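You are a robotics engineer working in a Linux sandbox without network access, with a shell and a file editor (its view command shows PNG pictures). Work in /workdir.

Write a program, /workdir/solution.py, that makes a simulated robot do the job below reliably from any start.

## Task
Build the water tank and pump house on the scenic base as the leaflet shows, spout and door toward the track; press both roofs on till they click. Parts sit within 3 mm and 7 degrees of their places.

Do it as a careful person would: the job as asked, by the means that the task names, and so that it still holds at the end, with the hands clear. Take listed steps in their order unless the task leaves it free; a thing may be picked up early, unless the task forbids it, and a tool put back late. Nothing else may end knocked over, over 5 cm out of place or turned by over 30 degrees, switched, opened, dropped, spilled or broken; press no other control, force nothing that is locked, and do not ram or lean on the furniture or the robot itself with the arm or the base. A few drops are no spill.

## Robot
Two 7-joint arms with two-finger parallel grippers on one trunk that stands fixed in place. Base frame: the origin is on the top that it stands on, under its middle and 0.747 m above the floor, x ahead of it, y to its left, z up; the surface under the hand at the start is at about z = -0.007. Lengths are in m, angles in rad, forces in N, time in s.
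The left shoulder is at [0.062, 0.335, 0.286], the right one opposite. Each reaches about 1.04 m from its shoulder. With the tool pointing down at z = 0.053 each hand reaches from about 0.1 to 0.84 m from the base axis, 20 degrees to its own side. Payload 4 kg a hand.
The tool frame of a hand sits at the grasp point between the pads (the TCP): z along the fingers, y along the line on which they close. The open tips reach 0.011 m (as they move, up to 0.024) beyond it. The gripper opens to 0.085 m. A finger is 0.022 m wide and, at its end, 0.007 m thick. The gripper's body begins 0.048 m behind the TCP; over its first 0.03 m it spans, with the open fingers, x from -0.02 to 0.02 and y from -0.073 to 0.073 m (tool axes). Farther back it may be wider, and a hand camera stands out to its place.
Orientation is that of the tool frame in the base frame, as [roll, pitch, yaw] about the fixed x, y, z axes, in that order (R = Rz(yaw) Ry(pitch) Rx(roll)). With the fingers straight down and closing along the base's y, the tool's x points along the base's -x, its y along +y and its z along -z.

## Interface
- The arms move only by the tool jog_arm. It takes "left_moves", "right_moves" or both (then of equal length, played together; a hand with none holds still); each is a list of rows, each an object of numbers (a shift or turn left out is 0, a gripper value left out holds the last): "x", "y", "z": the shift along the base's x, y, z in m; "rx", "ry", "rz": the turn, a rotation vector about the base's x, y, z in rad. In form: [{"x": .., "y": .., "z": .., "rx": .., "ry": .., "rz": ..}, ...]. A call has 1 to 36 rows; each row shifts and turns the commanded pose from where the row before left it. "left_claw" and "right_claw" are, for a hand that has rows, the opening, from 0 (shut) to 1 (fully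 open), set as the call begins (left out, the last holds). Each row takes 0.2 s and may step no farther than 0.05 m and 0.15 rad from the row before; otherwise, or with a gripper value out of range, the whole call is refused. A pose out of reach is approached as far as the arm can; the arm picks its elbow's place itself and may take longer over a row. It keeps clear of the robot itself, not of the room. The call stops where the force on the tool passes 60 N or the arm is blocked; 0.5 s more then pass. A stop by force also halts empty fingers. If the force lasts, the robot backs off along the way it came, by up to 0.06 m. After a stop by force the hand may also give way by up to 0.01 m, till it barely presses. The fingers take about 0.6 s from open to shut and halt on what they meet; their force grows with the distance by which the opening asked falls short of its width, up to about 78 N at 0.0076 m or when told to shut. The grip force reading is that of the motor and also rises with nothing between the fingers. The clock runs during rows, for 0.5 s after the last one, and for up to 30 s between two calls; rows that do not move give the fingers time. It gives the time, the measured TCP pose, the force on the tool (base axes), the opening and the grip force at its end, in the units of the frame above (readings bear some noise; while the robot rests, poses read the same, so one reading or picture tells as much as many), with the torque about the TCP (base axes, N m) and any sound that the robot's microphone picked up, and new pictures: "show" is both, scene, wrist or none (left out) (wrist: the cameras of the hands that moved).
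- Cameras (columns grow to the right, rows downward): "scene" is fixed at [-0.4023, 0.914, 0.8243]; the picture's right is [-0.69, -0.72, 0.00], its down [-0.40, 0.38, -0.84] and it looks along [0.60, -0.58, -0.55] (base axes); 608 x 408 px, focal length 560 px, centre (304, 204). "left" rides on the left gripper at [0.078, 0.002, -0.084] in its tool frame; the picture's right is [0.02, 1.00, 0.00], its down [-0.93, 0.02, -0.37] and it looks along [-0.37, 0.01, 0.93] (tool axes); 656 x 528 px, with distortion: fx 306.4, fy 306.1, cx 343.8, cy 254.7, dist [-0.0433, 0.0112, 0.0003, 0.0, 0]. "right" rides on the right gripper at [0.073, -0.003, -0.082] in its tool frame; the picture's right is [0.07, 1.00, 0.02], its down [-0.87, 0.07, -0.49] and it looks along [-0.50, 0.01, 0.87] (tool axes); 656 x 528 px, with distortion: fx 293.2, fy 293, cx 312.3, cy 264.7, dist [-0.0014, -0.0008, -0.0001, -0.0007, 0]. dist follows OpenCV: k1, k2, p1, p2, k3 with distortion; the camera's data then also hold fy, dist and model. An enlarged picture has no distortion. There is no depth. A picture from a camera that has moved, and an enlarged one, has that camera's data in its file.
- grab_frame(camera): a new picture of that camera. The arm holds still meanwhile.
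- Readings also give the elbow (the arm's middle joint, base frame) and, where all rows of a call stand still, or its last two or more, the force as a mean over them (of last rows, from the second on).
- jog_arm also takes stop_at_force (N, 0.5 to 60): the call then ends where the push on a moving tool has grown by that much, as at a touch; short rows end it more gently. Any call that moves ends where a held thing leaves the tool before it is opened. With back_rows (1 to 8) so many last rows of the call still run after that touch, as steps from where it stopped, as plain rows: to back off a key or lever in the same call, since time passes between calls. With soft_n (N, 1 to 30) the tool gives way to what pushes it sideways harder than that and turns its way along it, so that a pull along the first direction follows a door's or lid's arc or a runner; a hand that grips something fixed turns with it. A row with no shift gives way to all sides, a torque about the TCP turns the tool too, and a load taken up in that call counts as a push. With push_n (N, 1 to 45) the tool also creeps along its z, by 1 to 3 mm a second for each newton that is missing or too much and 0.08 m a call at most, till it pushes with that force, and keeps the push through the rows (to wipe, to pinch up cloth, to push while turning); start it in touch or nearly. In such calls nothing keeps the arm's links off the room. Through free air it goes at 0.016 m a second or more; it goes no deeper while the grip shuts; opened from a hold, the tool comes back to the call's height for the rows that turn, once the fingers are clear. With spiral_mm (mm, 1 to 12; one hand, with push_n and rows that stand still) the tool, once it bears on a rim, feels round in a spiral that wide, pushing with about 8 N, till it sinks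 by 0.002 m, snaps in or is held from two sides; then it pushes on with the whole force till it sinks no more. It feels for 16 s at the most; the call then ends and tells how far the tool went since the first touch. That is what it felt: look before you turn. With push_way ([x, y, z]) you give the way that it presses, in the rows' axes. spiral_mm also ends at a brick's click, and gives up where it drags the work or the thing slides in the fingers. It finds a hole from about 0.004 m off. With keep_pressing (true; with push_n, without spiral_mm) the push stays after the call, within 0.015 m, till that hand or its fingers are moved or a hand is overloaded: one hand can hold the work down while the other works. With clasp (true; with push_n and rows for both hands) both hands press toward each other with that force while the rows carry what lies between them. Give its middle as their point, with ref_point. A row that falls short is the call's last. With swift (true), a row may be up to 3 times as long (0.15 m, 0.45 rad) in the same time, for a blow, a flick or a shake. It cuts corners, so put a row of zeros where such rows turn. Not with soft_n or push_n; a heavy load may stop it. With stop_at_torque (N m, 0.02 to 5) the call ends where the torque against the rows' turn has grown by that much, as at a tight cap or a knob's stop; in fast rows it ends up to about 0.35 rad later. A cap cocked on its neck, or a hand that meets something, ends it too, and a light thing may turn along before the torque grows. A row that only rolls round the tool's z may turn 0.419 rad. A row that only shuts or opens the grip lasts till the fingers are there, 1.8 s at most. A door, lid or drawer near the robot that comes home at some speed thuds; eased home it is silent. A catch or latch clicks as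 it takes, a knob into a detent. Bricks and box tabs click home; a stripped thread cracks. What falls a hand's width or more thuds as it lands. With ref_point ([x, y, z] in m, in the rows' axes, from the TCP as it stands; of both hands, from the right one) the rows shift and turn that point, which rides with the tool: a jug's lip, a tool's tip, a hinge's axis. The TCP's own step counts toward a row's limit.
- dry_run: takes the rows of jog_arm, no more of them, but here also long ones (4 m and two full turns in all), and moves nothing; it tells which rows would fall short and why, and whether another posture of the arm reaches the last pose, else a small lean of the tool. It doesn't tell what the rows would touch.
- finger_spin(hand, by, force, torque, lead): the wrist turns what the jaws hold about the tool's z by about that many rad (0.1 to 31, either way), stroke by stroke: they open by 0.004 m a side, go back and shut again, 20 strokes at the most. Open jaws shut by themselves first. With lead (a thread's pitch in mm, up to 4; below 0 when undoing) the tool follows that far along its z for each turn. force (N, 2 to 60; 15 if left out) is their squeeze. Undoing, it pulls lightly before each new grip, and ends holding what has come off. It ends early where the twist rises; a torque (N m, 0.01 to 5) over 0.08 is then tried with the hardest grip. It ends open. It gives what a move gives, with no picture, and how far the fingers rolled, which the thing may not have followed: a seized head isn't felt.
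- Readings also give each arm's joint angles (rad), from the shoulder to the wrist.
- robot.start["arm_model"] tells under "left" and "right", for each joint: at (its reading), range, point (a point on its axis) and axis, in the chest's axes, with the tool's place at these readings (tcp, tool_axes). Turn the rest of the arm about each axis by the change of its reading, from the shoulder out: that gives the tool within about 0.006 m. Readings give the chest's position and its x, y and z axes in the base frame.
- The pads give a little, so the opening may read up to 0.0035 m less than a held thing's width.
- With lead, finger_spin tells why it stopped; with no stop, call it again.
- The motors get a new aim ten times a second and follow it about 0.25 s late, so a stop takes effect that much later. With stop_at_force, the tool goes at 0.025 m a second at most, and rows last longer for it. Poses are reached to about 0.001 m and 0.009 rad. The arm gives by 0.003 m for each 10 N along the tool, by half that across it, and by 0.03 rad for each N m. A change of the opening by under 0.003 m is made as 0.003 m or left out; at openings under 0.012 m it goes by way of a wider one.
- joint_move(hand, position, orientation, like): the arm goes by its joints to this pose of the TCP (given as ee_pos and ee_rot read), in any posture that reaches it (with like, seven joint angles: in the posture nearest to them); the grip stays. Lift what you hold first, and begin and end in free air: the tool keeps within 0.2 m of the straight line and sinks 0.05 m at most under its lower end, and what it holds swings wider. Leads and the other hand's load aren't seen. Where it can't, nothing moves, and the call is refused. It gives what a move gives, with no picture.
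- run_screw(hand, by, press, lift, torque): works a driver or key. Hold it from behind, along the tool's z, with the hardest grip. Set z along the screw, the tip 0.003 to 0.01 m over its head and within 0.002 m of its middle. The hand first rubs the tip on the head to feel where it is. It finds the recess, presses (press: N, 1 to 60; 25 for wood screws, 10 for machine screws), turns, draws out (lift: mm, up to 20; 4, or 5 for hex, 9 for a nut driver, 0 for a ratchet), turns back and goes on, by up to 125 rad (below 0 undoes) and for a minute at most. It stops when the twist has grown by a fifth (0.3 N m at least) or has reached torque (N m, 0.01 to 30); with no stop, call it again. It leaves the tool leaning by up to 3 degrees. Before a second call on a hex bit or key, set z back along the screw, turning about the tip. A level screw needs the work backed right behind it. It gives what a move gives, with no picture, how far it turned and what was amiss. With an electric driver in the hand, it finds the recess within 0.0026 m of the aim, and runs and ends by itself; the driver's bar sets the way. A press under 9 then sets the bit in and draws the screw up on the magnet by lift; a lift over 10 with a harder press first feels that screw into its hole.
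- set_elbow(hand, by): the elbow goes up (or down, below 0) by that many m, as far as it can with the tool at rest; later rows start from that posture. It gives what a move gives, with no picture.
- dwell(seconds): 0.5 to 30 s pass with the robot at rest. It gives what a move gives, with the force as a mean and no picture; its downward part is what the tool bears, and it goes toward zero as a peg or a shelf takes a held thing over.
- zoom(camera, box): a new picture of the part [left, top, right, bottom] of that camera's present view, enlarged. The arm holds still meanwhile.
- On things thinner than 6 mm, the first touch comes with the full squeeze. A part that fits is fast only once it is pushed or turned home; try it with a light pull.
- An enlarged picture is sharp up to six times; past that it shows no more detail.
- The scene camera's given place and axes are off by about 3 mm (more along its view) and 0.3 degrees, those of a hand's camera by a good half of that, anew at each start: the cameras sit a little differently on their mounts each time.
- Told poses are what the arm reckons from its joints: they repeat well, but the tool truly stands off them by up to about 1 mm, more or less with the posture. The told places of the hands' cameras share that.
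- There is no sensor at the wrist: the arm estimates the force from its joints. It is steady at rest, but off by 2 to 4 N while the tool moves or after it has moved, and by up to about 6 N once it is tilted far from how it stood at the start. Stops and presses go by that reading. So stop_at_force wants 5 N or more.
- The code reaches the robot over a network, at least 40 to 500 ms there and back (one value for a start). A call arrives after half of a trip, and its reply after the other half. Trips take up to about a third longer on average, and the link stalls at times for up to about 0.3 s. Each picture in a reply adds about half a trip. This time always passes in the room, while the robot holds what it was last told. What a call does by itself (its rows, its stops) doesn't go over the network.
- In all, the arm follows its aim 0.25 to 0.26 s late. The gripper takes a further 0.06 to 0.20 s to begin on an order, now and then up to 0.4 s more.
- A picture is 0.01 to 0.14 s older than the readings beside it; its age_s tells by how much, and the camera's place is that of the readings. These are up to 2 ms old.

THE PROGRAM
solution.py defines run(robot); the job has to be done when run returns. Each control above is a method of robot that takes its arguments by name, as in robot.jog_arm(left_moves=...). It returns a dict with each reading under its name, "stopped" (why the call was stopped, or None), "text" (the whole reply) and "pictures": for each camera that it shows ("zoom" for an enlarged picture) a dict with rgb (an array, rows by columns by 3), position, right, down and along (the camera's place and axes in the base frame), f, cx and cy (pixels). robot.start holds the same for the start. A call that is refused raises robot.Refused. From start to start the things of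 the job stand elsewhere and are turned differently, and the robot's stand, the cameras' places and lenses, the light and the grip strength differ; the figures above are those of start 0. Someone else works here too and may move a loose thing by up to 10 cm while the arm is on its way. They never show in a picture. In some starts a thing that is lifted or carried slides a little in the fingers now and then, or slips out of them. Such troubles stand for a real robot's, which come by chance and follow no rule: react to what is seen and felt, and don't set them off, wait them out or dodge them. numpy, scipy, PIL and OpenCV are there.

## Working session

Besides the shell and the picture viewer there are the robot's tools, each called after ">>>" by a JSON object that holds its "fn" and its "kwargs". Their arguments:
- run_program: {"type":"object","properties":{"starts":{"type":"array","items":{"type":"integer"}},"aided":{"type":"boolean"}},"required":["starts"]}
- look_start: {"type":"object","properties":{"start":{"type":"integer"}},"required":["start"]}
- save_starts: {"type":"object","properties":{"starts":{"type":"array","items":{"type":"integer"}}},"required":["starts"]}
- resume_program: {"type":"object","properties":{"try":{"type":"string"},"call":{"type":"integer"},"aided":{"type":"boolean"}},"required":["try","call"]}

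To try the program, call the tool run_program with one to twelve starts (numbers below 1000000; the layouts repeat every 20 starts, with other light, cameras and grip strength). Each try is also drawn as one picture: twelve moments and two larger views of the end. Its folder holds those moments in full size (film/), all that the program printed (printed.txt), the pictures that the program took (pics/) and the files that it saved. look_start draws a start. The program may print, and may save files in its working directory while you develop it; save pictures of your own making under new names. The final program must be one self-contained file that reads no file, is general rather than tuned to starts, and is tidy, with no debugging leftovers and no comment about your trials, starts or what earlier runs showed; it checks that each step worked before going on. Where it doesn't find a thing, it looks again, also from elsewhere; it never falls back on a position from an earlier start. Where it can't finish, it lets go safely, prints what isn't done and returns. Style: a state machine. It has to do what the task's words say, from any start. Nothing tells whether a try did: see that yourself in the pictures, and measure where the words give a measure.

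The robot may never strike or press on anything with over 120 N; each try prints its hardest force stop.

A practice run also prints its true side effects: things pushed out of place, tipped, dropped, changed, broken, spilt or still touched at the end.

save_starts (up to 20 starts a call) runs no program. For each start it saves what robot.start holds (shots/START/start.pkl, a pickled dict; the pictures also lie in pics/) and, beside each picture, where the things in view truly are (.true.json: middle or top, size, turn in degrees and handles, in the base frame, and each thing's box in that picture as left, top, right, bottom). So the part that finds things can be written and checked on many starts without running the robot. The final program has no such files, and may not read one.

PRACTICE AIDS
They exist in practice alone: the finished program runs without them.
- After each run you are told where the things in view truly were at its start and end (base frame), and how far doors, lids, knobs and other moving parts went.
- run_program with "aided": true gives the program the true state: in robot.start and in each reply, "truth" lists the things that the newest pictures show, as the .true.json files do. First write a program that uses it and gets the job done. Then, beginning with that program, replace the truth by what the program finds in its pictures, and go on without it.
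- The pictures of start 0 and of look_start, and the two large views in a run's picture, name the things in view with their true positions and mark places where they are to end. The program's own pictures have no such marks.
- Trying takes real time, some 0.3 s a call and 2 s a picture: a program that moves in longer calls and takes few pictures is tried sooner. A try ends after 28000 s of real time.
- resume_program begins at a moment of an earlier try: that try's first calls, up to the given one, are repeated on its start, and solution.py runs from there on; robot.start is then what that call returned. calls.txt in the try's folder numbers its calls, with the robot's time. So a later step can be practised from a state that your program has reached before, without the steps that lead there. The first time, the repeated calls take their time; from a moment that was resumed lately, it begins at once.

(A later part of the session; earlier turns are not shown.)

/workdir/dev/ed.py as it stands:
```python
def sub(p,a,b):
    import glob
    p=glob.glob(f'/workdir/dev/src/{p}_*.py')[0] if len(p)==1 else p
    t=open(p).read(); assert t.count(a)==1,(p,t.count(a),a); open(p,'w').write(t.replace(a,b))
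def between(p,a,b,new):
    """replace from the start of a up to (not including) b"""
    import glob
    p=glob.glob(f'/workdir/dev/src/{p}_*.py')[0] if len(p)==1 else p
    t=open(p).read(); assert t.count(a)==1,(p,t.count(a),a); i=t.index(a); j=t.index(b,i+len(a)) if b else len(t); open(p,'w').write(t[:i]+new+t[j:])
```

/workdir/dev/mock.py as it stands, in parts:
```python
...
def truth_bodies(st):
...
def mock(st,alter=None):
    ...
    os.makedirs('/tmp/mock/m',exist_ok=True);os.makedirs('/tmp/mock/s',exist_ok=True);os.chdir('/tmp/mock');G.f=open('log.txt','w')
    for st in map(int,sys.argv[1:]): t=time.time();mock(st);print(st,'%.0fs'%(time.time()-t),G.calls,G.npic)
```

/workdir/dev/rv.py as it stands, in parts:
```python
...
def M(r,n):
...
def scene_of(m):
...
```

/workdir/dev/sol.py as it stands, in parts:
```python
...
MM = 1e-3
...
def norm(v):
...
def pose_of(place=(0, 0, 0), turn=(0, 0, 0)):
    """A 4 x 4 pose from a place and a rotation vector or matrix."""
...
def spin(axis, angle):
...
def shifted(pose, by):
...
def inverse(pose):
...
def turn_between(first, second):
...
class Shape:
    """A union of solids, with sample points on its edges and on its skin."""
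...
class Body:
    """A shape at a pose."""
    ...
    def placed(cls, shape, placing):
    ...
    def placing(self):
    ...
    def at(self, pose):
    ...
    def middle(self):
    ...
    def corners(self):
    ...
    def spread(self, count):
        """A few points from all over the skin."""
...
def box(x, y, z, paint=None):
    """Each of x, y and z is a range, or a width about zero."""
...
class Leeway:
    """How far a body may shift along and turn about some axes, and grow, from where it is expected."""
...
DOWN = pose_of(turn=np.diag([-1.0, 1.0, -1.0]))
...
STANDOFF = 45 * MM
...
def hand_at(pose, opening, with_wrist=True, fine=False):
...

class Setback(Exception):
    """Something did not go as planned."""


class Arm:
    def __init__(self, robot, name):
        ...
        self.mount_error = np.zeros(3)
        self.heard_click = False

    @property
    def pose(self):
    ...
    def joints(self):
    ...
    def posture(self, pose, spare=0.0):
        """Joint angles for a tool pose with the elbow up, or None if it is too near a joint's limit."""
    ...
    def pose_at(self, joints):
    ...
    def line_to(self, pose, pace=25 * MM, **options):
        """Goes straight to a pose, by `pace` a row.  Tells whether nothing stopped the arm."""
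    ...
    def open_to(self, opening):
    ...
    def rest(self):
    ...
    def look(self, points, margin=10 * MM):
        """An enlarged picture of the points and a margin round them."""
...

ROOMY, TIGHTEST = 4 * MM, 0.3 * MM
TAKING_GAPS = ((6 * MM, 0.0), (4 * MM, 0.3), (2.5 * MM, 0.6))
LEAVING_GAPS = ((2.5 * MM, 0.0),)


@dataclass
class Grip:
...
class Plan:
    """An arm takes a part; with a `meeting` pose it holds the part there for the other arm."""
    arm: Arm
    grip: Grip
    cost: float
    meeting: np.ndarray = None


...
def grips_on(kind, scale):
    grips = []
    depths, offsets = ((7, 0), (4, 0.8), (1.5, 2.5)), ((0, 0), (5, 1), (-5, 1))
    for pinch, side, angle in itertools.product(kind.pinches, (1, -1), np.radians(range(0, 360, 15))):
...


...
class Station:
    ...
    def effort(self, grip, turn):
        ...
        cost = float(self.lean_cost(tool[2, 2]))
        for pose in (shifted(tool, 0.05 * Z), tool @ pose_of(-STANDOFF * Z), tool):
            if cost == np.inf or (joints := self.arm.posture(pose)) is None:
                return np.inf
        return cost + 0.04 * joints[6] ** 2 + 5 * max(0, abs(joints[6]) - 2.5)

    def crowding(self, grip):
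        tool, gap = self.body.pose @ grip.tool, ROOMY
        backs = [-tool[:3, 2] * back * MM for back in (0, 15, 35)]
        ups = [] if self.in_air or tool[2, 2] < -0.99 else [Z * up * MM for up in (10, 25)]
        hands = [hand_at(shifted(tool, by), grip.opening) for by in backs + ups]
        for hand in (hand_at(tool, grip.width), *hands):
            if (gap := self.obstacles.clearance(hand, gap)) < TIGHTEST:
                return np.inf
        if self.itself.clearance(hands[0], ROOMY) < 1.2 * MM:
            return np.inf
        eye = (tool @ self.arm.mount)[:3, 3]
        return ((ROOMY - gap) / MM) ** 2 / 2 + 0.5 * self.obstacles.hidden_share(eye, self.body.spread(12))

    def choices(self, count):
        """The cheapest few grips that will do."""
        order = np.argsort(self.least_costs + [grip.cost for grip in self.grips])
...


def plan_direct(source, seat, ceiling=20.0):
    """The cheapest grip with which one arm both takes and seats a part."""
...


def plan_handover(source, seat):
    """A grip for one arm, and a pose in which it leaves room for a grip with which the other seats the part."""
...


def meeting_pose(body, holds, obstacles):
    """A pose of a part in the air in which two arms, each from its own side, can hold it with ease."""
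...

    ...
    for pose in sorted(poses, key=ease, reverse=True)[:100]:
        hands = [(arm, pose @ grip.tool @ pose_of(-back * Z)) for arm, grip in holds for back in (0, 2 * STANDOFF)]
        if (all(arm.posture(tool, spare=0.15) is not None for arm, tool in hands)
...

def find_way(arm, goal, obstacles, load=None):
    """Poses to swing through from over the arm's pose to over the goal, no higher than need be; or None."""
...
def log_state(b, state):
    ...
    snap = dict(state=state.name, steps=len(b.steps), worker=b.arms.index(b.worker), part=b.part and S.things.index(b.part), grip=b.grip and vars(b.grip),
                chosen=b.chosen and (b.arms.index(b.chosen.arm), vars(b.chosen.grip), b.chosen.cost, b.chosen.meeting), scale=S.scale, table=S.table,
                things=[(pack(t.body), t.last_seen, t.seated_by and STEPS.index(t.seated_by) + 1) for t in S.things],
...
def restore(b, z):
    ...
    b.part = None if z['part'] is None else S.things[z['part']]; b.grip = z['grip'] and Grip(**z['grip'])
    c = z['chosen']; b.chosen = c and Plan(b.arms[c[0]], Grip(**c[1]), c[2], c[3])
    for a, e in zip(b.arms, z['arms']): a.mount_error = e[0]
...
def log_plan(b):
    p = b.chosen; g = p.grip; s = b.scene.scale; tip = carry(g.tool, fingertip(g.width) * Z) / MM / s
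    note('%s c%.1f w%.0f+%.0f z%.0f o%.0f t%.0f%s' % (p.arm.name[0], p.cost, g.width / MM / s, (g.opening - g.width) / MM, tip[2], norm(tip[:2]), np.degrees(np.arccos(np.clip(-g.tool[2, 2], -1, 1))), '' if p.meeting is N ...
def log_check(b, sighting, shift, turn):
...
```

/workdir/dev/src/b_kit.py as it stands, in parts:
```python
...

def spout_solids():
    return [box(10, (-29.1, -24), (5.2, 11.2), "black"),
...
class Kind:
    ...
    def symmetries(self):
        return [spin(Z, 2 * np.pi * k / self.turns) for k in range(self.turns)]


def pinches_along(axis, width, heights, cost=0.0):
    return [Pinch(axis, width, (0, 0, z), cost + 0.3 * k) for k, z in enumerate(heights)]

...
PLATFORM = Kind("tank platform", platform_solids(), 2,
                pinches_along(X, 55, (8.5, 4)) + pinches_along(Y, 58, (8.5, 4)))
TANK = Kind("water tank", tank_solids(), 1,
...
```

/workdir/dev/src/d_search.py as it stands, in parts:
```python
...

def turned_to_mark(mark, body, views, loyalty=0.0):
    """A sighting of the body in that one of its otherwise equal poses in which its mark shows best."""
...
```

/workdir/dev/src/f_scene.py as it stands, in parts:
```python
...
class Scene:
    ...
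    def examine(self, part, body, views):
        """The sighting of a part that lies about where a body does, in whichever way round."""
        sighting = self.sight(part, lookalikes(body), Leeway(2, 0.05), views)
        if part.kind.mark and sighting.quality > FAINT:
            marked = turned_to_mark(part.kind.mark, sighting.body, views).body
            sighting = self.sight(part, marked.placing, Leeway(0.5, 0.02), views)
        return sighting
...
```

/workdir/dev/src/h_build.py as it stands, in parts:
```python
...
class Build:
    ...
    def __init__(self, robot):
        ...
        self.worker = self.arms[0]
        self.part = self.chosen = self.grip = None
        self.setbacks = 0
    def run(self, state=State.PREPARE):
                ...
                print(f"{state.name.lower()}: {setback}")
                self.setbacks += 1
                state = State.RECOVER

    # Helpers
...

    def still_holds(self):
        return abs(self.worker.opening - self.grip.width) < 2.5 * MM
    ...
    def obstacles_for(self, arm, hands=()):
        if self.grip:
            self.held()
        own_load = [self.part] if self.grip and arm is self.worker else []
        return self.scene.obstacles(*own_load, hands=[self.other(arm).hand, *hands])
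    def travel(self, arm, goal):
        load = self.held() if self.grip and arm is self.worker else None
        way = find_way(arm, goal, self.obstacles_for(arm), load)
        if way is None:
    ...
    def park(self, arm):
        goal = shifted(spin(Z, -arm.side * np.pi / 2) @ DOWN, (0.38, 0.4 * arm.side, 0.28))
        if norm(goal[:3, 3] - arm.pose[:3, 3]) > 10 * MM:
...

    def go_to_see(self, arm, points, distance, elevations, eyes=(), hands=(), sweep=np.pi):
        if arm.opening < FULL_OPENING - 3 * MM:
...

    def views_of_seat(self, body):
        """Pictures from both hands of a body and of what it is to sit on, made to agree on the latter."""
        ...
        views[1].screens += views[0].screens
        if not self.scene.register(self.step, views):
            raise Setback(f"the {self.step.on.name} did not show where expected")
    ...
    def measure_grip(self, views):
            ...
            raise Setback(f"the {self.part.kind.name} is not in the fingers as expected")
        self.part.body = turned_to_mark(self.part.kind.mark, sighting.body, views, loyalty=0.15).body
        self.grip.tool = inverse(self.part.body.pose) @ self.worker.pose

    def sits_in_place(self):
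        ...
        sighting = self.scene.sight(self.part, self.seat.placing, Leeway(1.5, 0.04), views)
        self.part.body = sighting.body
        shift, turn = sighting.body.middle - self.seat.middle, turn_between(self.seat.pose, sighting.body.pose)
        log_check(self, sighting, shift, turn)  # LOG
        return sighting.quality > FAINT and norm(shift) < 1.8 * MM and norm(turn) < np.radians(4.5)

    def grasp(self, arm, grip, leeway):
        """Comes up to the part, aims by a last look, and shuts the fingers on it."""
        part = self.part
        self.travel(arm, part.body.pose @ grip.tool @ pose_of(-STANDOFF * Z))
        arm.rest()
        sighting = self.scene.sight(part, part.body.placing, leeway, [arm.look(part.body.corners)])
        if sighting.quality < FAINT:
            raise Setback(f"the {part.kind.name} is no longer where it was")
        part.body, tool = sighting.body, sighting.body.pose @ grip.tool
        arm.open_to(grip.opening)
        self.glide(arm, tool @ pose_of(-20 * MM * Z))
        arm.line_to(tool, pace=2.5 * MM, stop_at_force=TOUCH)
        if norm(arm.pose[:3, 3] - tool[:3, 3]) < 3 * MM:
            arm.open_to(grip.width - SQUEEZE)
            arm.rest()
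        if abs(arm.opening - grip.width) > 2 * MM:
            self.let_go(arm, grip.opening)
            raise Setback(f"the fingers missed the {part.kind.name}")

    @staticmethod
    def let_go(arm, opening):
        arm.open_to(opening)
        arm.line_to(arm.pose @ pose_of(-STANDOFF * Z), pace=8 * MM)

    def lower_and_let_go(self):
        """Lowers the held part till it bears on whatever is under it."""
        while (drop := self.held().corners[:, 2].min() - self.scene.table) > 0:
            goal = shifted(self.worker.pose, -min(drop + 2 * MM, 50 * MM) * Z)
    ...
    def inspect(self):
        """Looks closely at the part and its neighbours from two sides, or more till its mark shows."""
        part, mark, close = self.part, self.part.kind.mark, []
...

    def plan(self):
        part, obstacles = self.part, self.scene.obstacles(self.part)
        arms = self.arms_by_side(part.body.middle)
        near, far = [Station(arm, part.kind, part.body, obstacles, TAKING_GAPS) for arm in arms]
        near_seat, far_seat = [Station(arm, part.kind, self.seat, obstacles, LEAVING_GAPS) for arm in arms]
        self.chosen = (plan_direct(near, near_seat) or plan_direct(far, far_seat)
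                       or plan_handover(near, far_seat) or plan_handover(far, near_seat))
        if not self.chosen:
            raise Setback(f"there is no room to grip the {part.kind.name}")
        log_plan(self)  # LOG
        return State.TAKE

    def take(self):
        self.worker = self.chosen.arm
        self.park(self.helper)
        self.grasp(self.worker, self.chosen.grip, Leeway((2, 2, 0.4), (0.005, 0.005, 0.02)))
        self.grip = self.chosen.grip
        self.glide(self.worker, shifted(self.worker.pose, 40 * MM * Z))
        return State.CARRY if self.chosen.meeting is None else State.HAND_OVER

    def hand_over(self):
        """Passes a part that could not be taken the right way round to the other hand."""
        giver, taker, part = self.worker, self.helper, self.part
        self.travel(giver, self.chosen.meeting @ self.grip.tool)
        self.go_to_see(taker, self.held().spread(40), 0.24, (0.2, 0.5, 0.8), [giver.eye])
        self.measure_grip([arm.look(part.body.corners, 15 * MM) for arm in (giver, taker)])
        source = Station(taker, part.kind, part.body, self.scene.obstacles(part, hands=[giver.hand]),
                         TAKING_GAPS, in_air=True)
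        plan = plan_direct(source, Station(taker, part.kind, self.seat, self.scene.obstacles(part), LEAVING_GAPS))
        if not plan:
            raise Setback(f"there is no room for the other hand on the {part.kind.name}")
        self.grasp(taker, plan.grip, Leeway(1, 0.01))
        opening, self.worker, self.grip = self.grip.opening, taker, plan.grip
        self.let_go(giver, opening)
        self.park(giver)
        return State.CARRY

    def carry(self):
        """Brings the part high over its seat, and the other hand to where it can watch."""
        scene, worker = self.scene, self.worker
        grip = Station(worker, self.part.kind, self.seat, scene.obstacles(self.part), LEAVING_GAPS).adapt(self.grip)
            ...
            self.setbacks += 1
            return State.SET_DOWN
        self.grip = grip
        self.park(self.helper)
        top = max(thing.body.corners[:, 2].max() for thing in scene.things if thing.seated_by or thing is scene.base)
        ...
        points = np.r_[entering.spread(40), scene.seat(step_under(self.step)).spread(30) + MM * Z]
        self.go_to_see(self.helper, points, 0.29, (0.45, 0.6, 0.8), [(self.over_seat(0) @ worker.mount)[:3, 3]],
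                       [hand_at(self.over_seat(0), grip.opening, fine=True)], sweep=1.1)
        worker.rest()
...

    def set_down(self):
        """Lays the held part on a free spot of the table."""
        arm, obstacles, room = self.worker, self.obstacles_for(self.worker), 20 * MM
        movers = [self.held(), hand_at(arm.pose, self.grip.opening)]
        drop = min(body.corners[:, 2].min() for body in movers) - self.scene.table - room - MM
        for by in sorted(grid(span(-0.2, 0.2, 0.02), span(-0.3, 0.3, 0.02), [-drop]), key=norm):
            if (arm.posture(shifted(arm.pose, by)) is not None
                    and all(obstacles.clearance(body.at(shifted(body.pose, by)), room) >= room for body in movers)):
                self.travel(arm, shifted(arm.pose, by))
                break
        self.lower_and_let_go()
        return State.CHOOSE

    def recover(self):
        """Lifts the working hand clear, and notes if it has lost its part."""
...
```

View /tmp/o.png

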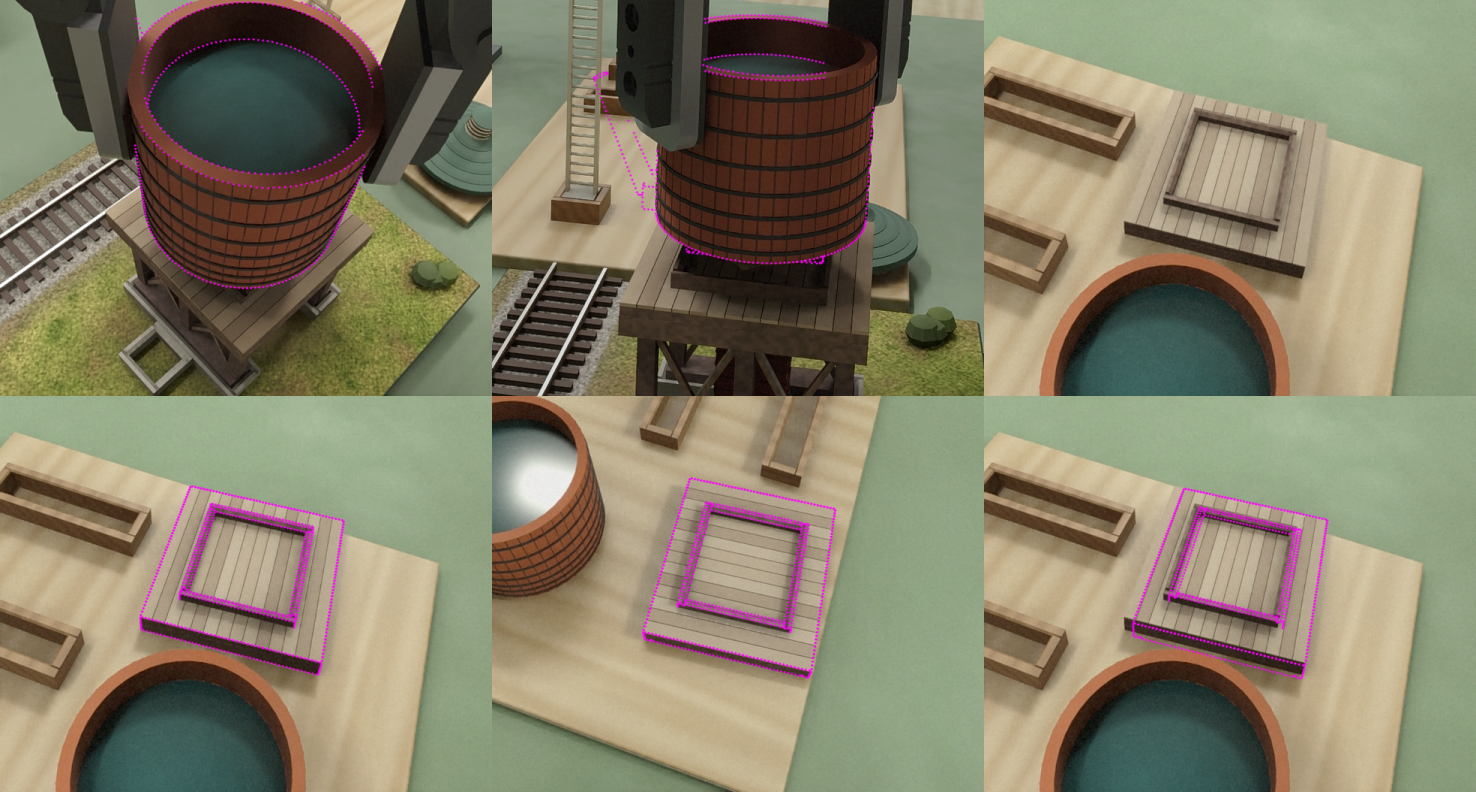

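```bash
cd /workdir/dev && python - <<'E'
from ed import *
sub('h','''        self.part.body = turned_to_mark(self.part.kind.mark, sighting.body, views, loyalty=0.15).body
        self.grip.tool = inverse(self.part.body.pose) @ self.worker.pose
''','''        self.part.body = sighting.body
        self.grip.tool = inverse(sighting.body.pose) @ self.worker.pose
''')
sub('h','''        self.part.body = sighting.body
        shift, turn = sighting.body.middle - self.seat.middle, turn_between(self.seat.pose, sighting.body.pose)
''','''        self.part.body = turned_to_mark(self.part.kind.mark, sighting.body, views, loyalty=0.2).body
        shift, turn = self.part.body.middle - self.seat.middle, turn_between(self.seat.pose, self.part.body.pose)
''')
sub('h','''                part.body = sighting.body
                if not mark or turned_to_mark(mark, part.body, close).quality > mark.needed:
                    break
''','''                confirmed, part.body = part.kind.turn_apart(part.body, sighting.body) < 0.3, sighting.body
                if not mark or confirmed and turned_to_mark(mark, part.body, close).quality > mark.needed:
                    break
''')
sub('h','or more till its mark shows.','or more till its mark is certain.')
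sub('b','''        return [spin(Z, 2 * np.pi * k / self.turns) for k in range(self.turns)]
''','''        return [spin(Z, 2 * np.pi * k / self.turns) for k in range(self.turns)]

    def turn_apart(self, first, second):
        return min(norm(turn_between(first.pose @ turn, second.pose)) for turn in self.symmetries)
''')
sub('b','''pinches_along(X, 55, (8.5, 4)) + pinches_along(Y, 58, (8.5, 4)))''','''pinches_along(X, 55, (8.5, 4)) + pinches_along(Y, 58, (8.5, 4)),
                mark=Mark(Shape(plank_solids()), [pose_of(), spin(Z, np.pi / 2)]))''')
sub('b','''def spout_solids():''','''def plank_solids():
    return [box((x, x + 1), 56, (8.3, 8.4), "deck") for x in np.arange(-25, 25, 2)]


def spout_solids():''')
sub('f','lookalikes(body), Leeway(2, 0.05)','lookalikes(body), Leeway(3, 0.06)')
sub('f','marked.placing, Leeway(0.5, 0.02)','marked.placing, Leeway(2, 0.04)')
sub('h','''[hand_at(self.over_seat(0), grip.opening, fine=True)], sweep=1.1)''','''hands, sweep=1.1)''')
sub('h','''        self.go_to_see(self.helper, points, 0.29''','''        hands = [hand_at(self.over_seat(0) @ pose_of(-back * Z), grip.opening, fine=True) for back in (0, STANDOFF)]
        self.go_to_see(self.helper, points, 0.29''')
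sub('g','((7, 0), (4, 0.8), (1.5, 2.5))','((7, 0), (4.8, 1), (3.2, 2.5))')
sub('g','ROOMY, TIGHTEST = 4 * MM, 0.3 * MM','ROOMY, TIGHTEST, GIVE = 4 * MM, 0.3 * MM, 2 * MM')
between('g','    def crowding(self, grip):','    def choices','''    def crowding(self, grip):
        """The cost of passing close to things.  As the arm gives, the tips may just touch what is under them."""
        tool = self.body.pose @ grip.tool
        backs = [-tool[:3, 2] * back for back in (GIVE, 15 * MM, 35 * MM)]
        ups = [] if self.in_air or tool[2, 2] < -0.99 else [Z * up * MM for up in (10, 25)]
        shut_gap, gap = self.obstacles.clearance(hand_at(shifted(tool, backs[0]), grip.width), ROOMY), ROOMY
        for by in backs + ups:
            if min(shut_gap, gap) >= TIGHTEST:
                gap = self.obstacles.clearance(hand_at(shifted(tool, by), grip.opening), gap)
        if min(shut_gap, gap) < TIGHTEST or self.itself.clearance(hand_at(tool, grip.opening), ROOMY) < 1.2 * MM:
            return np.inf
        hidden = self.obstacles.hidden_share((tool @ self.arm.mount)[:3, 3], self.body.spread(12))
        return 0.4 * ((ROOMY - gap) / MM) ** 2 + 0.2 * ((ROOMY - shut_gap) / MM) ** 2 + 0.5 * hidden

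''')
E
python build.py setbacks=4; cat > /tmp/f.py <<'E'
import sys,re; sys.path.insert(0,'/workdir/dev')
from rv import *
for r in sorted(glob.glob('/workdir/runs/01*')):
  for l in open(r+'/log.txt'):
    if 'sight tank platform g24' in l:
        n=int(l.split()[0][1:]);m=M(r,n);G.truth=m.truth;S=scene_of(m);P=next(t for t in S.parts if t.kind is PLATFORM)
        if len(m.views)>2: continue
        g=next(g for g in m.guesses if g[2,2]>.8)
        s=S.examine(P,Body.placed(PLATFORM.shape,g),m.views);mk=PLATFORM.mark
        print(r[-8:],n,'%.2f'%s.quality,vs_truth(PLATFORM,s.body),judge([Evidence(mk.shape,v,s.body.middle,.3*MM) for v in m.views],s.body.placing@np.array(mk.turns))[0])
E
python /tmp/f.py
```

```text
2044 lines
0_start1 86 0.56 err [-0.99  1.59 -6.36] yaw -89.7 tilt 2/0 [0.18 0.1 ]
0_start3 83 0.64 err [-0.05  1.72 -1.79] yaw 89.4 tilt 6/6 [0.28 0.19]
0_start4 75 0.61 err [ 0.96  0.38 -2.01] yaw -89.4 tilt 3/0 [0.26 0.14]
_start14 90 0.66 err [ 0.82 -0.25 -0.91] yaw -89.3 tilt 8/7 [0.28 0.17]
1_start4 75 0.59 err [ 1.72 -1.8  -0.22] yaw 90.0 tilt 1/0 [0.25 0.16]
1_start5 79 0.59 err [-1.59 -0.02 -4.6 ] yaw 89.6 tilt 2/0 [0.28 0.19]
1_start7 76 0.60 err [ 1.76  0.71 -2.04] yaw 89.8 tilt 1/0 [0.24 0.16]
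1_start7 80 0.55 err [ 2.38 -0.21 -1.03] yaw 90.0 tilt 2/0 [0.25 0.17]
1_start8 75 0.64 err [ 0.21 -0.73 -4.08] yaw 89.8 tilt 0/0 [0.22 0.14]
1_start9 82 0.67 err [-0.2   0.33 -4.11] yaw 89.5 tilt 5/6 [0.25 0.19]
```

```bash
cd /workdir/dev && python - <<'E'
from ed import *
sub('b','''[box((x, x + 1), 56, (8.3, 8.4), "deck") for x in np.arange(-25, 25, 2)]''','''[box(24, (y, y + 0.6), (8.3, 8.4), "deck") for y in np.arange(-12, 12, 1.2)]''')
E
python build.py setbacks=4; python /tmp/f.py; for s in 2 3 6 10 11 12; do timeout 250 python mock.py $s 2>&1 | tail -4 | cut -c1-150 & (( ++i % 2 == 0 )) && wait; done; wait
```

```text
2044 lines
0_start1 86 0.66 err [-0.23  0.3  -0.96] yaw 0.7 tilt 0/0 [0.16 0.  ]
0_start3 83 0.77 err [-0.08 -0.05 -0.24] yaw -0.0 tilt 7/6 [0.12 0.02]
0_start4 75 0.72 err [-0.65 -0.42 -0.91] yaw 0.0 tilt 0/0 [0.12 0.01]
_start14 90 0.72 err [0.77 1.09 0.05] yaw 0.1 tilt 7/7 [0.13 0.01]
1_start4 75 0.71 err [-0.48 -0.44 -0.44] yaw -0.0 tilt 0/0 [0.13 0.01]
1_start5 79 0.76 err [-0.13 -0.19  0.16] yaw -0.2 tilt 1/0 [0.14 0.01]
1_start7 76 0.65 err [0.17 0.06 0.05] yaw -0.5 tilt 0/0 [0.13 0.02]
1_start7 80 0.66 err [ 0.49 -0.2  -0.45] yaw 0.2 tilt 1/0 [0.12 0.02]
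1_start8 75 0.62 err [ 0.51  1.4  -1.76] yaw -1.2 tilt 4/0 [0.14 0.  ]
1_start9 82 0.77 err [-0.33 -0.54 -1.69] yaw 0.0 tilt 7/6 [0.14 0.01]
inspect: there is no clear way
The water tank and the pump house are built.
3 29s 589 183
The water tank and the pump house are built.
2 30s 551 159
The water tank and the pump house are built.
6 19s 548 159
The water tank and the pump house are built.
10 29s 547 159
viewpoint: there is no clear way
The water tank and the pump house are built.
11 55s 551 159
  File "/workdir/dev/sol.py", line 2001, in log_state
    if time.time() - G.t0 > CFG.get('limit', 3000) or (state is State.RECOVER and b.setbacks >= CFG.get('setbacks', 99)): raise KeyboardInterrupt
                                                                                                                          ^^^^^^^^^^^^^^^^^^^^^^^
KeyboardInterrupt
```

```bash
cd /workdir/dev && python - <<'E'
from ed import *
sub('d','loyalty=0.0)','loyalty=0.04)')
sub('mock.py','''    for st in map(int,sys.argv[1:]): t=time.time();mock(st);print(st,'%.0fs'%(time.time()-t),G.calls,G.npic)''','''    import io,contextlib,collections
    for st in map(int,sys.argv[1:]):
        t=time.time();o=io.StringIO();G.f=open(f'log{st}.txt','w')
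        with contextlib.redirect_stdout(o):
            try: mock(st)
            except KeyboardInterrupt: print('STOP')
        print(st,'%.0fs'%(time.time()-t),len(truth_bodies(st)),'; '.join(f'{n}x {l}'.replace('1x The water tank and the pump house are built.','OK') for l,n in collections.Counter(o.getvalue().splitlines()).items()),flush=True)''')
E
python build.py setbacks=6; (timeout 550 python mock.py 0 1 4 5 7 8 9 12 2>&1 | cut -c1-250) & (timeout 550 python mock.py 13 14 15 16 17 18 19 2>&1 | cut -c1-250); wait
```

```text
2044 lines
0 35s 16 OK
1 20s 16 OK
4 79s 16 OK
5 54s 16 OK
7 41s 16 OK
8 44s 16 1x inspect: there is no clear way; OK
9 60s 16 OK
13 44s 16 OK
14 71s 16 1x viewpoint: there is no clear way; OK
15 234s 16 1x viewpoint: there is no clear way; 6x take: there is no clear way; 1x STOP
16 73s 16 3x viewpoint: there is no clear way; OK
```

```bash
cd /workdir/dev && for s in 12 15 17; do echo == $s; grep -v "^    \|  m[0-9]" /tmp/mock/log$s.txt | tail -7 | cut -c1-150; done; python - <<'E'
from mock import *
for st in (12,15,17,18,19):
    print(st,[(k.name[:6],*(b.middle[:2]/MM).round().astype(int).tolist(),round(np.degrees(np.arctan2(b.pose[1,0],b.pose[0,0])))) for k,b in truth_bodies(st) if 'wall' in k.name or k in(CHIMNEY,BASE,BOARDS[1],CASING,FRAME)])
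E
```

```text
== 12
INSPECT call 4361 t=0 real=433 end wall
PLAN call 4369 t=0 real=433 end wall
RECOVER call 4369 t=0 real=498 end wall
SURVEY call 4371 t=0 real=498 end wall
CHOOSE call 4408 t=0 real=499 end wall
INSPECT call 4408 t=0 real=499 end wall
PLAN call 4416 t=0 real=499 end wall
== 15
SURVEY call 1743 t=0 real=311 end wall
CHOOSE call 1780 t=0 real=311 end wall
INSPECT call 1780 t=0 real=311 end wall
PLAN call 1788 t=0 real=312 end wall
  # l c7.8 w4+12 z24 o2 t15
TAKE call 1788 t=0 real=346 end wall
RECOVER call 1789 t=0 real=349 end wall
== 17
INSPECT call 2664 t=0 real=438 door wall
PLAN call 2672 t=0 real=438 door wall
RECOVER call 2672 t=0 real=520 door wall
SURVEY call 2674 t=0 real=520 door wall
CHOOSE call 2712 t=0 real=521 door wall
INSPECT call 2712 t=0 real=521 door wall
PLAN call 2720 t=0 real=521 door wall
12 [('scenic', 332, -63, -105), ('pipe c', 378, 373, -77), ('timber', 358, 331, 75), ('timber', 345, 283, 75), ('door w', 249, -264, -158), ('two-wi', 210, -262, -100), ('end wa', 209, -335, -112), ('end wa', 186, -394, -49), ('chimne', 232, -227, -83)]
15 [('scenic', 310, -42, -91), ('pipe c', 205, 260, -158), ('timber', 242, 342, 89), ('timber', 230, 309, 88), ('door w', 251, -277, -19), ('two-wi', 221, -253, -164), ('end wa', 207, -316, 34), ('end wa', 192, -368, -93), ('chimne', 268, -428, 74)]
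17 [('scenic', 348, -43, -101), ('pipe c', 276, 291, -65), ('timber', 351, 346, 79), ('timber', 335, 317, 78), ('door w', 215, -277, -140), ('two-wi', 244, -282, 21), ('end wa', 228, -343, -127), ('end wa', 210, -399, -89), ('chimne', 220, -313, 68)]
18 [('scenic', 362, 32, -83), ('pipe c', 236, 320, -76), ('timber', 237, 408, 97), ('timber', 243, 358, 97), ('door w', 322, -221, -23), ('two-wi', 383, -207, 80), ('end wa', 342, -311, 174), ('end wa', 329, -349, 118), ('chimne', 414, -345, 70)]
19 [('scenic', 402, -41, -77), ('pipe c', 190, 273, 50), ('timber', 266, 303, 119), ('timber', 254, 257, 103), ('door w', 420, -264, 33), ('two-wi', 375, -264, -118), ('end wa', 419, -323, 101), ('end wa', 426, -368, -134), ('chimne', 492, -361, -162), ('house ', 443, -298, -82)]
```

```bash
cd /workdir/dev && python - <<'E'
from ed import *
sub('g','''    """An arm takes a part; with a `meeting` pose it holds the part there for the other arm."""
    arm: Arm
    grip: Grip
    cost: float
    meeting: np.ndarray = None
''','''    """An arm takes a part: to seat it, to hold it in a `meeting` pose for the other arm, or to put it `aside`."""
    arm: Arm
    grip: Grip
    cost: float
    meeting: np.ndarray = None
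    aside: bool = False
''')
sub('g','''LEAVING_GAPS = ((2.5 * MM, 0.0),)
''','''LEAVING_GAPS = ((2.5 * MM, 0.0),)
HANDOVER_COST, ASIDE_COST, MISS_COST, WORST_COST = 3.0, 6.0, 4.0, 40.0
''')
sub('g','''        return cost + 0.04 * joints[6] ** 2 + 5 * max(0, abs(joints[6]) - 2.5)
''','''        misses = sum(norm(tool[:3, 3] - missed[:3, 3]) < 12 * MM and norm(turn_between(tool, missed)) < 0.4
                     for missed in self.arm.misses)
        across = max(0, -0.2 - self.arm.side * tool[1, 3])
        return cost + MISS_COST * misses + 60 * across + 0.04 * joints[6] ** 2 + 5 * max(0, abs(joints[6]) - 2.5)
''')
sub('e','''        self.heard_click = False
''','''        self.heard_click = False
        self.misses = []
''')
sub('g','def plan_direct(source, seat, ceiling=20.0):','def plan_direct(source, seat, ceiling=WORST_COST):')
between('g','def plan_handover(','def meeting_pose','''def plan_handover(source, seat, ceiling):
    """A grip for one arm, and a pose in which it leaves room for a grip with which the other seats the part."""
    givers = source.choices(40, ceiling - HANDOVER_COST)
    takers = [replace(grip, tool=turn @ grip.tool) for grip in seat.choices(40 * bool(givers), ceiling)
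              for turn in seat.turns[::max(1, len(seat.turns) // 4)]]
    pairs = []
    for giver in givers:
        hand = Obstacles([hand_at(giver.tool, giver.opening, fine=True)], -1.0)
        for taker in takers:
            if (cost := HANDOVER_COST + giver.cost + taker.cost) < ceiling:
                gap = hand.clearance(hand_at(taker.tool, taker.width + 8 * MM), 2 * ROOMY)
                pairs += [(cost + 0.5 * (2 * ROOMY - gap) / MM, giver, taker)] * bool(gap > 2 * MM)
    for cost, giver, taker in sorted((pair for pair in pairs if pair[0] < ceiling), key=lambda pair: pair[0])[:40]:
        meeting = meeting_pose(source.body, ((source.arm, giver), (seat.arm, taker)), source.obstacles)
        if meeting is not None:
            return Plan(source.arm, giver, cost, meeting)
    return None


def plan_aside(source, _, ceiling):
    """A grip with which a part can at least be put where it is easier to take."""
    plans = [Plan(source.arm, grip, grip.cost + ASIDE_COST, aside=True)
             for grip in source.choices(20, ceiling - ASIDE_COST)]
    return min(plans, key=lambda plan: plan.cost, default=None)


def best_plan(arms, kind, body, seat, obstacles, may_put_aside):
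    """The cheapest way to begin with a part; the first arm is the nearer one."""
    near, far = [Station(arm, kind, body, obstacles, TAKING_GAPS) for arm in arms]
    near_seat, far_seat = [Station(arm, kind, seat, obstacles, LEAVING_GAPS) for arm in arms]
    ways = [(plan_direct, near, near_seat), (plan_direct, far, far_seat),
            (plan_handover, near, far_seat), (plan_handover, far, near_seat),
            (plan_aside, near, None), (plan_aside, far, None)]
    best = None
    for planner, source, goal in ways:
        if planner is not plan_aside or not best or may_put_aside and body.pose[2, 2] > 0.9:
            best = planner(source, goal, best.cost - 1 if best else WORST_COST) or best
    return best


''')
between('g','    def choices(self, count):','def plan_direct','''    def choices(self, count, ceiling):
        """The cheapest few grips that will do."""
        bounds = self.least_costs + [grip.cost for grip in self.grips]
        adapted = (replace(twin, cost=twin.cost + self.grips[k].cost) for k in np.argsort(bounds)
                   if bounds[k] < ceiling and (twin := self.adapt(self.grips[k])))
        return list(itertools.islice((grip for grip in adapted if grip.cost < ceiling), count))


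''')
between('g','def find_way(',None,'''def free_spot(arm, body, grip, obstacles):
    """A tool pose that rests a held body on the open table, within easy reach; or None."""
    around, handy = Obstacles(obstacles.bodies, -1.0), np.array([0.4, 0.25 * arm.side])
    height = obstacles.table + body.pose[2, 3] - body.corners[:, 2].min()
    places = sorted(handy + RANDOM.uniform(-0.25, 0.25, (400, 2)), key=lambda place: norm(place - handy))
    for room, place, turn in itertools.product((45 * MM, 20 * MM), places, (0, 1, -1)):
        there = body.at(shifted(spin(Z, turn) @ pose_of(turn=body.pose[:3, :3]), (*place, height)))
        tool = there.pose @ grip.tool
        if (norm(place - arm.shoulder[:2]) > 0.29
                and all(arm.posture(shifted(tool, rise * Z)) is not None for rise in (0, 2 * STANDOFF))
                and around.clearance(there, room) >= room
                and around.clearance(hand_at(tool, grip.opening), 20 * MM) >= 20 * MM):
            return tool
    return None


def find_way(arm, goal, obstacles, load=None):
    """Poses to swing through from over the arm's pose to over the goal, no higher than need be; or None."""
    start = arm.pose
    movers = [hand_at(start, arm.opening)] + [load] * bool(load)

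    def free(pose, room):
        return all(obstacles.clearance(body.at(pose @ inverse(start) @ body.pose), room) >= room for body in movers)

    def clear(first, last):
        postures = np.linspace(first, last, 3 + int(np.abs(last - first) @ [20, 20, 15, 15, 10, 10, 4]))
        return all(free(arm.pose_at(joints), 15 * MM) for joints in RANDOM.permutation(postures))

    def raised(pose, level):
        return shifted(pose, Z * max(0, level - pose[2, 3]))

    ceiling = min(next((level for level in np.arange(pose[2, 3], 0.42, 0.015)
                        if not free(raised(pose, level + 0.015), 2 * MM)), 0.42) for pose in (start, goal))
    places = RANDOM.uniform((0.3, 0.15, 0.2), (0.5, 0.45, 0.36), (12, 3)) * [1, arm.side, 1]
    detours = [[shifted(spin(Z, RANDOM.uniform(1.5, 4.8)) @ DOWN, place)] for place in places]
    for detour in [[]] + detours:
        for level in np.arange(min(start[2, 3], goal[2, 3]), ceiling + MM, 0.045 if detour else 0.015):
            way = [raised(start, level), *detour, raised(goal, level)]
            postures = [arm.joints if level <= start[2, 3] else arm.posture(way[0]), *map(arm.posture, way[1:])]
            if all(joints is not None for joints in postures) and all(map(clear, postures, postures[1:])):
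                return way
    return None
''')
between('h','    def plan(self):','    def carry(self):','''    def plan(self):
        part = self.part
        self.chosen = best_plan(self.arms_by_side(part.body.middle), part.kind, part.body, self.seat,
                                self.scene.obstacles(part), may_put_aside=not (self.chosen and self.chosen.aside))
        if not self.chosen:
            raise Setback(f"there is no room to grip the {part.kind.name}")
        log_plan(self)  # LOG
        return State.TAKE

    def take(self):
        self.worker = self.chosen.arm
        self.park(self.helper)
        self.grasp(self.worker, self.chosen.grip, Leeway((2, 2, 0.4), (0.005, 0.005, 0.02)))
        self.grip, self.resting = self.chosen.grip, self.part.body
        self.glide(self.worker, shifted(self.worker.pose, 40 * MM * Z))
        return self.state_with_part()

    def hand_over(self):
        """Passes a part that could not be taken the right way round to the other hand."""
        giver, taker, part = self.worker, self.helper, self.part
        self.travel(giver, self.chosen.meeting @ self.grip.tool)
        self.go_to_see(taker, self.held().spread(40), 0.24, (0.2, 0.5, 0.8), [giver.eye])
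        giver.rest()
        self.measure_grip(self.views_from_both(part.body.corners, 15 * MM))
        source = Station(taker, part.kind, part.body, self.scene.obstacles(part, hands=[giver.hand]),
                         TAKING_GAPS, in_air=True)
        plan = plan_direct(source, Station(taker, part.kind, self.seat, self.scene.obstacles(part), LEAVING_GAPS))
        if not plan:
            raise Setback(f"there is no room for the other hand on the {part.kind.name}")
        self.travel(taker, backed(part.body.pose @ plan.grip.tool, 2 * STANDOFF))
        self.glide(taker, backed(taker.pose, -STANDOFF))
        try:
            self.grasp(taker, plan.grip, Leeway(1, 0.01))
            opening, self.worker, self.grip, self.resting = self.grip.opening, taker, plan.grip, self.seat
            self.let_go(giver, opening)
        finally:
            self.glide(self.helper, backed(self.helper.pose))
        self.park(giver)
        return State.CARRY

''')
sub('h','''        self.grip = grip
        self.park(self.helper)''','''        self.grip, self.resting = grip, self.seat
        self.park(self.helper)''')
sub('h','self.part = self.chosen = self.grip = None','self.part = self.chosen = self.grip = self.resting = None')
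sub('h','''        if self.grip:
            return State.CARRY
''','''        if self.grip:
            return self.state_with_part()
''')
sub('h','''    def still_holds(self):''','''    def state_with_part(self):
        if self.chosen.aside:
            return State.SET_DOWN
        return State.HAND_OVER if self.chosen.meeting is not None and self.worker is self.chosen.arm else State.CARRY

    def still_holds(self):''')
between('h','    def views_of_seat(self, body):','        if not self.scene.register','''    def views_from_both(self, points, margin):
        own, side = [arm.look(points, margin) for arm in (self.worker, self.helper)]
        side.screens += own.screens
        return [own, side]

    def views_of_seat(self, body):
        """Pictures from both hands of a body and of what it is to sit on, made to agree on the latter."""
        views = self.views_from_both(np.r_[body.corners, self.scene.seat(step_under(self.step)).corners], 5 * MM)
''')
sub('h','''        load = self.held() if self.grip and arm is self.worker else None
''','''        if norm(goal[:3, 3] - arm.pose[:3, 3]) < 5 * MM and norm(turn_between(arm.pose, goal)) < 0.05:
            return
        load = self.held() if self.grip and arm is self.worker else None
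''')
between('h','''        goal = shifted(spin(Z, -arm.side''','    def go_to_see','''        self.travel(arm, shifted(spin(Z, -arm.side * np.pi / 2) @ DOWN, (0.38, 0.4 * arm.side, 0.28)))

''')
between('h','    def grasp(self, arm, grip, leeway):','    def lower_and_let_go','''    def grasp(self, arm, grip, leeway):
        """Comes up to the part, aims by a last look, and shuts the fingers on it."""
        part = self.part
        arm.misses.append(part.body.pose @ grip.tool)
        self.travel(arm, backed(part.body.pose @ grip.tool))
        arm.rest()
        sighting = self.scene.sight(part, part.body.placing, leeway, [arm.look(part.body.corners)])
        if sighting.quality < FAINT:
            raise Setback(f"the {part.kind.name} is no longer where it was")
        part.body, tool = sighting.body, sighting.body.pose @ grip.tool
        arm.open_to(grip.opening)
        self.glide(arm, backed(tool, 20 * MM))
        arm.line_to(tool, pace=2.5 * MM, stop_at_force=TOUCH)
        if norm(arm.pose[:3, 3] - tool[:3, 3]) < 4 * MM:
            arm.open_to(grip.width - SQUEEZE)
            arm.rest()
        if abs(arm.opening - grip.width) > 2 * MM:
            self.let_go(arm, grip.opening)
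            raise Setback(f"the fingers missed the {part.kind.name}")
        arm.misses.pop()

    @staticmethod
    def let_go(arm, opening):
        arm.open_to(opening)
        arm.line_to(backed(arm.pose), pace=8 * MM)

''')
sub('h','hand_at(self.over_seat(0) @ pose_of(-back * Z), grip.opening','hand_at(backed(self.over_seat(0), back), grip.opening')
sub('g','tool @ pose_of(-STANDOFF * Z), tool)','backed(tool), tool)')
sub('g','pose @ grip.tool @ pose_of(-back * Z))','backed(pose @ grip.tool, back))')
sub('e','''class Setback(Exception):''','''def backed(tool, by=STANDOFF):
    return tool @ pose_of(-by * Z)


class Setback(Exception):''')
between('h','    def set_down(self):','    def recover(self):','''    def set_down(self):
        """Lays the held part on a free spot of the table, to be taken anew."""
        self.park(self.helper)
        tool = free_spot(self.worker, self.resting, self.grip, self.obstacles_for(self.worker))
        if tool is None:
            raise Setback(f"there is no free spot for the {self.part.kind.name}")
        self.travel(self.worker, shifted(tool, 25 * MM * Z))
        self.lower_and_let_go()
        self.setbacks += 1
        return State.CHOOSE

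''')
sub('h','''            self.setbacks += 1
            return State.SET_DOWN
''','''            return State.SET_DOWN
''')
sub('z',"'' if p.meeting is None else ' HANDOVER'","' ASIDE' * p.aside if p.meeting is None else ' HANDOVER'")
sub('z',"b.chosen.cost, b.chosen.meeting)","b.chosen.cost, b.chosen.meeting, b.chosen.aside)")
sub('z',"Grip(**c[1]), c[2], c[3])","Grip(**c[1]), *c[2:]); b.resting = unpack(z.get('resting'))")
sub('z',"scale=S.scale, table=S.table,","scale=S.scale, table=S.table, resting=pack(b.resting),")
sub('mock.py',"for l,n in collections.Counter(o.getvalue().splitlines()).items()),","for l,n in collections.Counter(o.getvalue().splitlines()).items()),[l[4:-1] for l in open(f'log{st}.txt') if l[:7] in('  # l c','  # r c') and float(l[7:].split()[0])>5],")
E
python build.py setbacks=6; (timeout 560 python mock.py 12 15 2>&1 | cut -c1-450) & (timeout 560 python mock.py 17 18 19 2>&1 | cut -c1-450); wait
```

```text
2106 lines
17 315s 16 OK ['r c9.8 w44+12 z24 o4 t30 ASIDE', 'r c7.6 w4+12 z25 o4 t30 ASIDE', 'r c9.6 w32+12 z24 o4 t30 ASIDE']
18 44s 16 1x viewpoint: there is no clear way; OK []
19 49s 16 OK ['l c5.3 w18+12 z36 o2 t30']
12 202s 16 OK ['r c7.6 w4+12 z25 o4 t30 ASIDE', 'r c9.6 w32+12 z24 o4 t30 ASIDE']
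15 212s 16 25x viewpoint: there is no clear way; 1x inspect: there is no free viewpoint; 4x survey: there is no free viewpoint; 1x STOP ['r c7.6 w4+12 z25 o4 t30 ASIDE', 'r c9.6 w32+12 z24 o4 t30 ASIDE']
```

```bash
cd /workdir/dev; n=$(grep -n "^RECOVER" /tmp/mock/log15.txt | head -1 | cut -d: -f1); sed -n "$((n-14)),$((n+12))p" /tmp/mock/log15.txt | cut -c1-130; grep -A2 "^PLAN\|^SET_DOWN" /tmp/mock/log17.txt | grep "^[A-Z]" | cut -c1-60 | tail -22 | tr '\n' ';'
```

```text
  m329 sight end wall g1 p304+1 q=0.80 moved [ 0.  0. -0.] [0. 0. 0.] 
    1057 jog r  right_claw=0.50 -> [ 223.  -369.6   79.3] F[0. 0. 0.] w42.3 g0   
    1058 jog r [-12.5   0.7 -21.7] stop_at_force=12.00 -> [ 210.5 -369.    57.6] F[0. 0. 0.] w42.3 g0   
    1059 jog r [-10.    0.5 -17.3] stop_at_force=8.00 -> [ 200.5 -368.4   40.3] F[0. 0. 0.] w42.3 g0   
    1060 jog r  right_claw=0.30 -> [ 200.5 -368.4   40.3] F[0. 0. 0.] w30.3 g0   
    1062 jog r [ 0.  0. 40.] stop_at_force=12.00 -> [ 200.5 -368.4   80.3] F[0. 0. 0.] w30.3 g0   
SET_DOWN call 1062 t=0 real=396 end wall
    1063 joi r   -> [ 405.7 -269.4   59.6] F[0. 0. 0.] w30.3 g0   
    1064 jog r [  0.   0. -27.] stop_at_force=8.00 -> [ 405.7 -269.4   32.6] F[0. 0. 0.] w30.3 g0   
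    1065 jog r  right_claw=0.50 -> [ 405.7 -269.4   32.6] F[0. 0. 0.] w42.3 g0   
    1066 jog r [22.5 -1.2 39. ]  -> [ 428.2 -270.5   71.6] F[0. 0. 0.] w42.3 g0   
CHOOSE call 1066 t=0 real=396 end wall
INSPECT call 1066 t=0 real=396 end wall
    1067 jog r  right_claw=1.00 -> [ 428.2 -270.5   71.6] F[0. 0. 0.] w85.0 g0   
RECOVER call 1067 t=0 real=402 end wall
    1069 jog r [ 0.  0. 50.]  -> [ 428.2 -270.5  121.6] F[0. 0. 0.] w85.0 g0   
SURVEY call 1069 t=0 real=402 end wall
RECOVER call 1069 t=0 real=406 end wall
    1071 jog r [ 0.  0. 50.]  -> [ 428.2 -270.5  171.6] F[0. 0. 0.] w85.0 g0   
SURVEY call 1071 t=0 real=406 end wall
RECOVER call 1071 t=0 real=409 end wall
    1073 jog r [ 0.   0.  28.4]  -> [ 428.2 -270.5  200. ] F[0. 0. 0.] w85.0 g0   
SURVEY call 1073 t=0 real=409 end wall
RECOVER call 1073 t=0 real=412 end wall
    1075 jog r   -> [ 428.2 -270.5  200. ] F[0. 0. 0.] w85.0 g0   
SURVEY call 1075 t=0 real=412 end wall
RECOVER call 1075 t=0 real=414 end wall
TAKE call 301 t=0 real=13 ladder;PLAN call 337 t=0 real=15 door wall;TAKE call 337 t=0 real=129 door wall;SET_DOWN call 346 t=0 real=129 door wall;PLAN call 360 t=0 real=130 door wall;TAKE call 360 t=0 real=130 door wall;PLAN call 397 t=0 real=131 two-window wall;TAKE call 397 t=0 real=133 two-window wall;PLAN call 433 t=0 real=134 end wall;TAKE call 433 t=0 real=203 end wall;SET_DOWN call 442 t=0 real=203 end wall;PLAN call 454 t=0 real=204 end wall;TAKE call 454 t=0 real=208 end wall;PLAN call 491 t=0 real=209 end wall;TAKE call 491 t=0 real=299 end wall;SET_DOWN call 500 t=0 real=299 end wall;PLAN call 514 t=0 real=300 end wall;TAKE call 514 t=0 real=306 end wall;PLAN call 549 t=0 real=307 gabled roof;TAKE call 549 t=0 real=309 gabled roof;PLAN call 588 t=0 real=311 chimney;TAKE call 588 t=0 real=314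 chimney;
```

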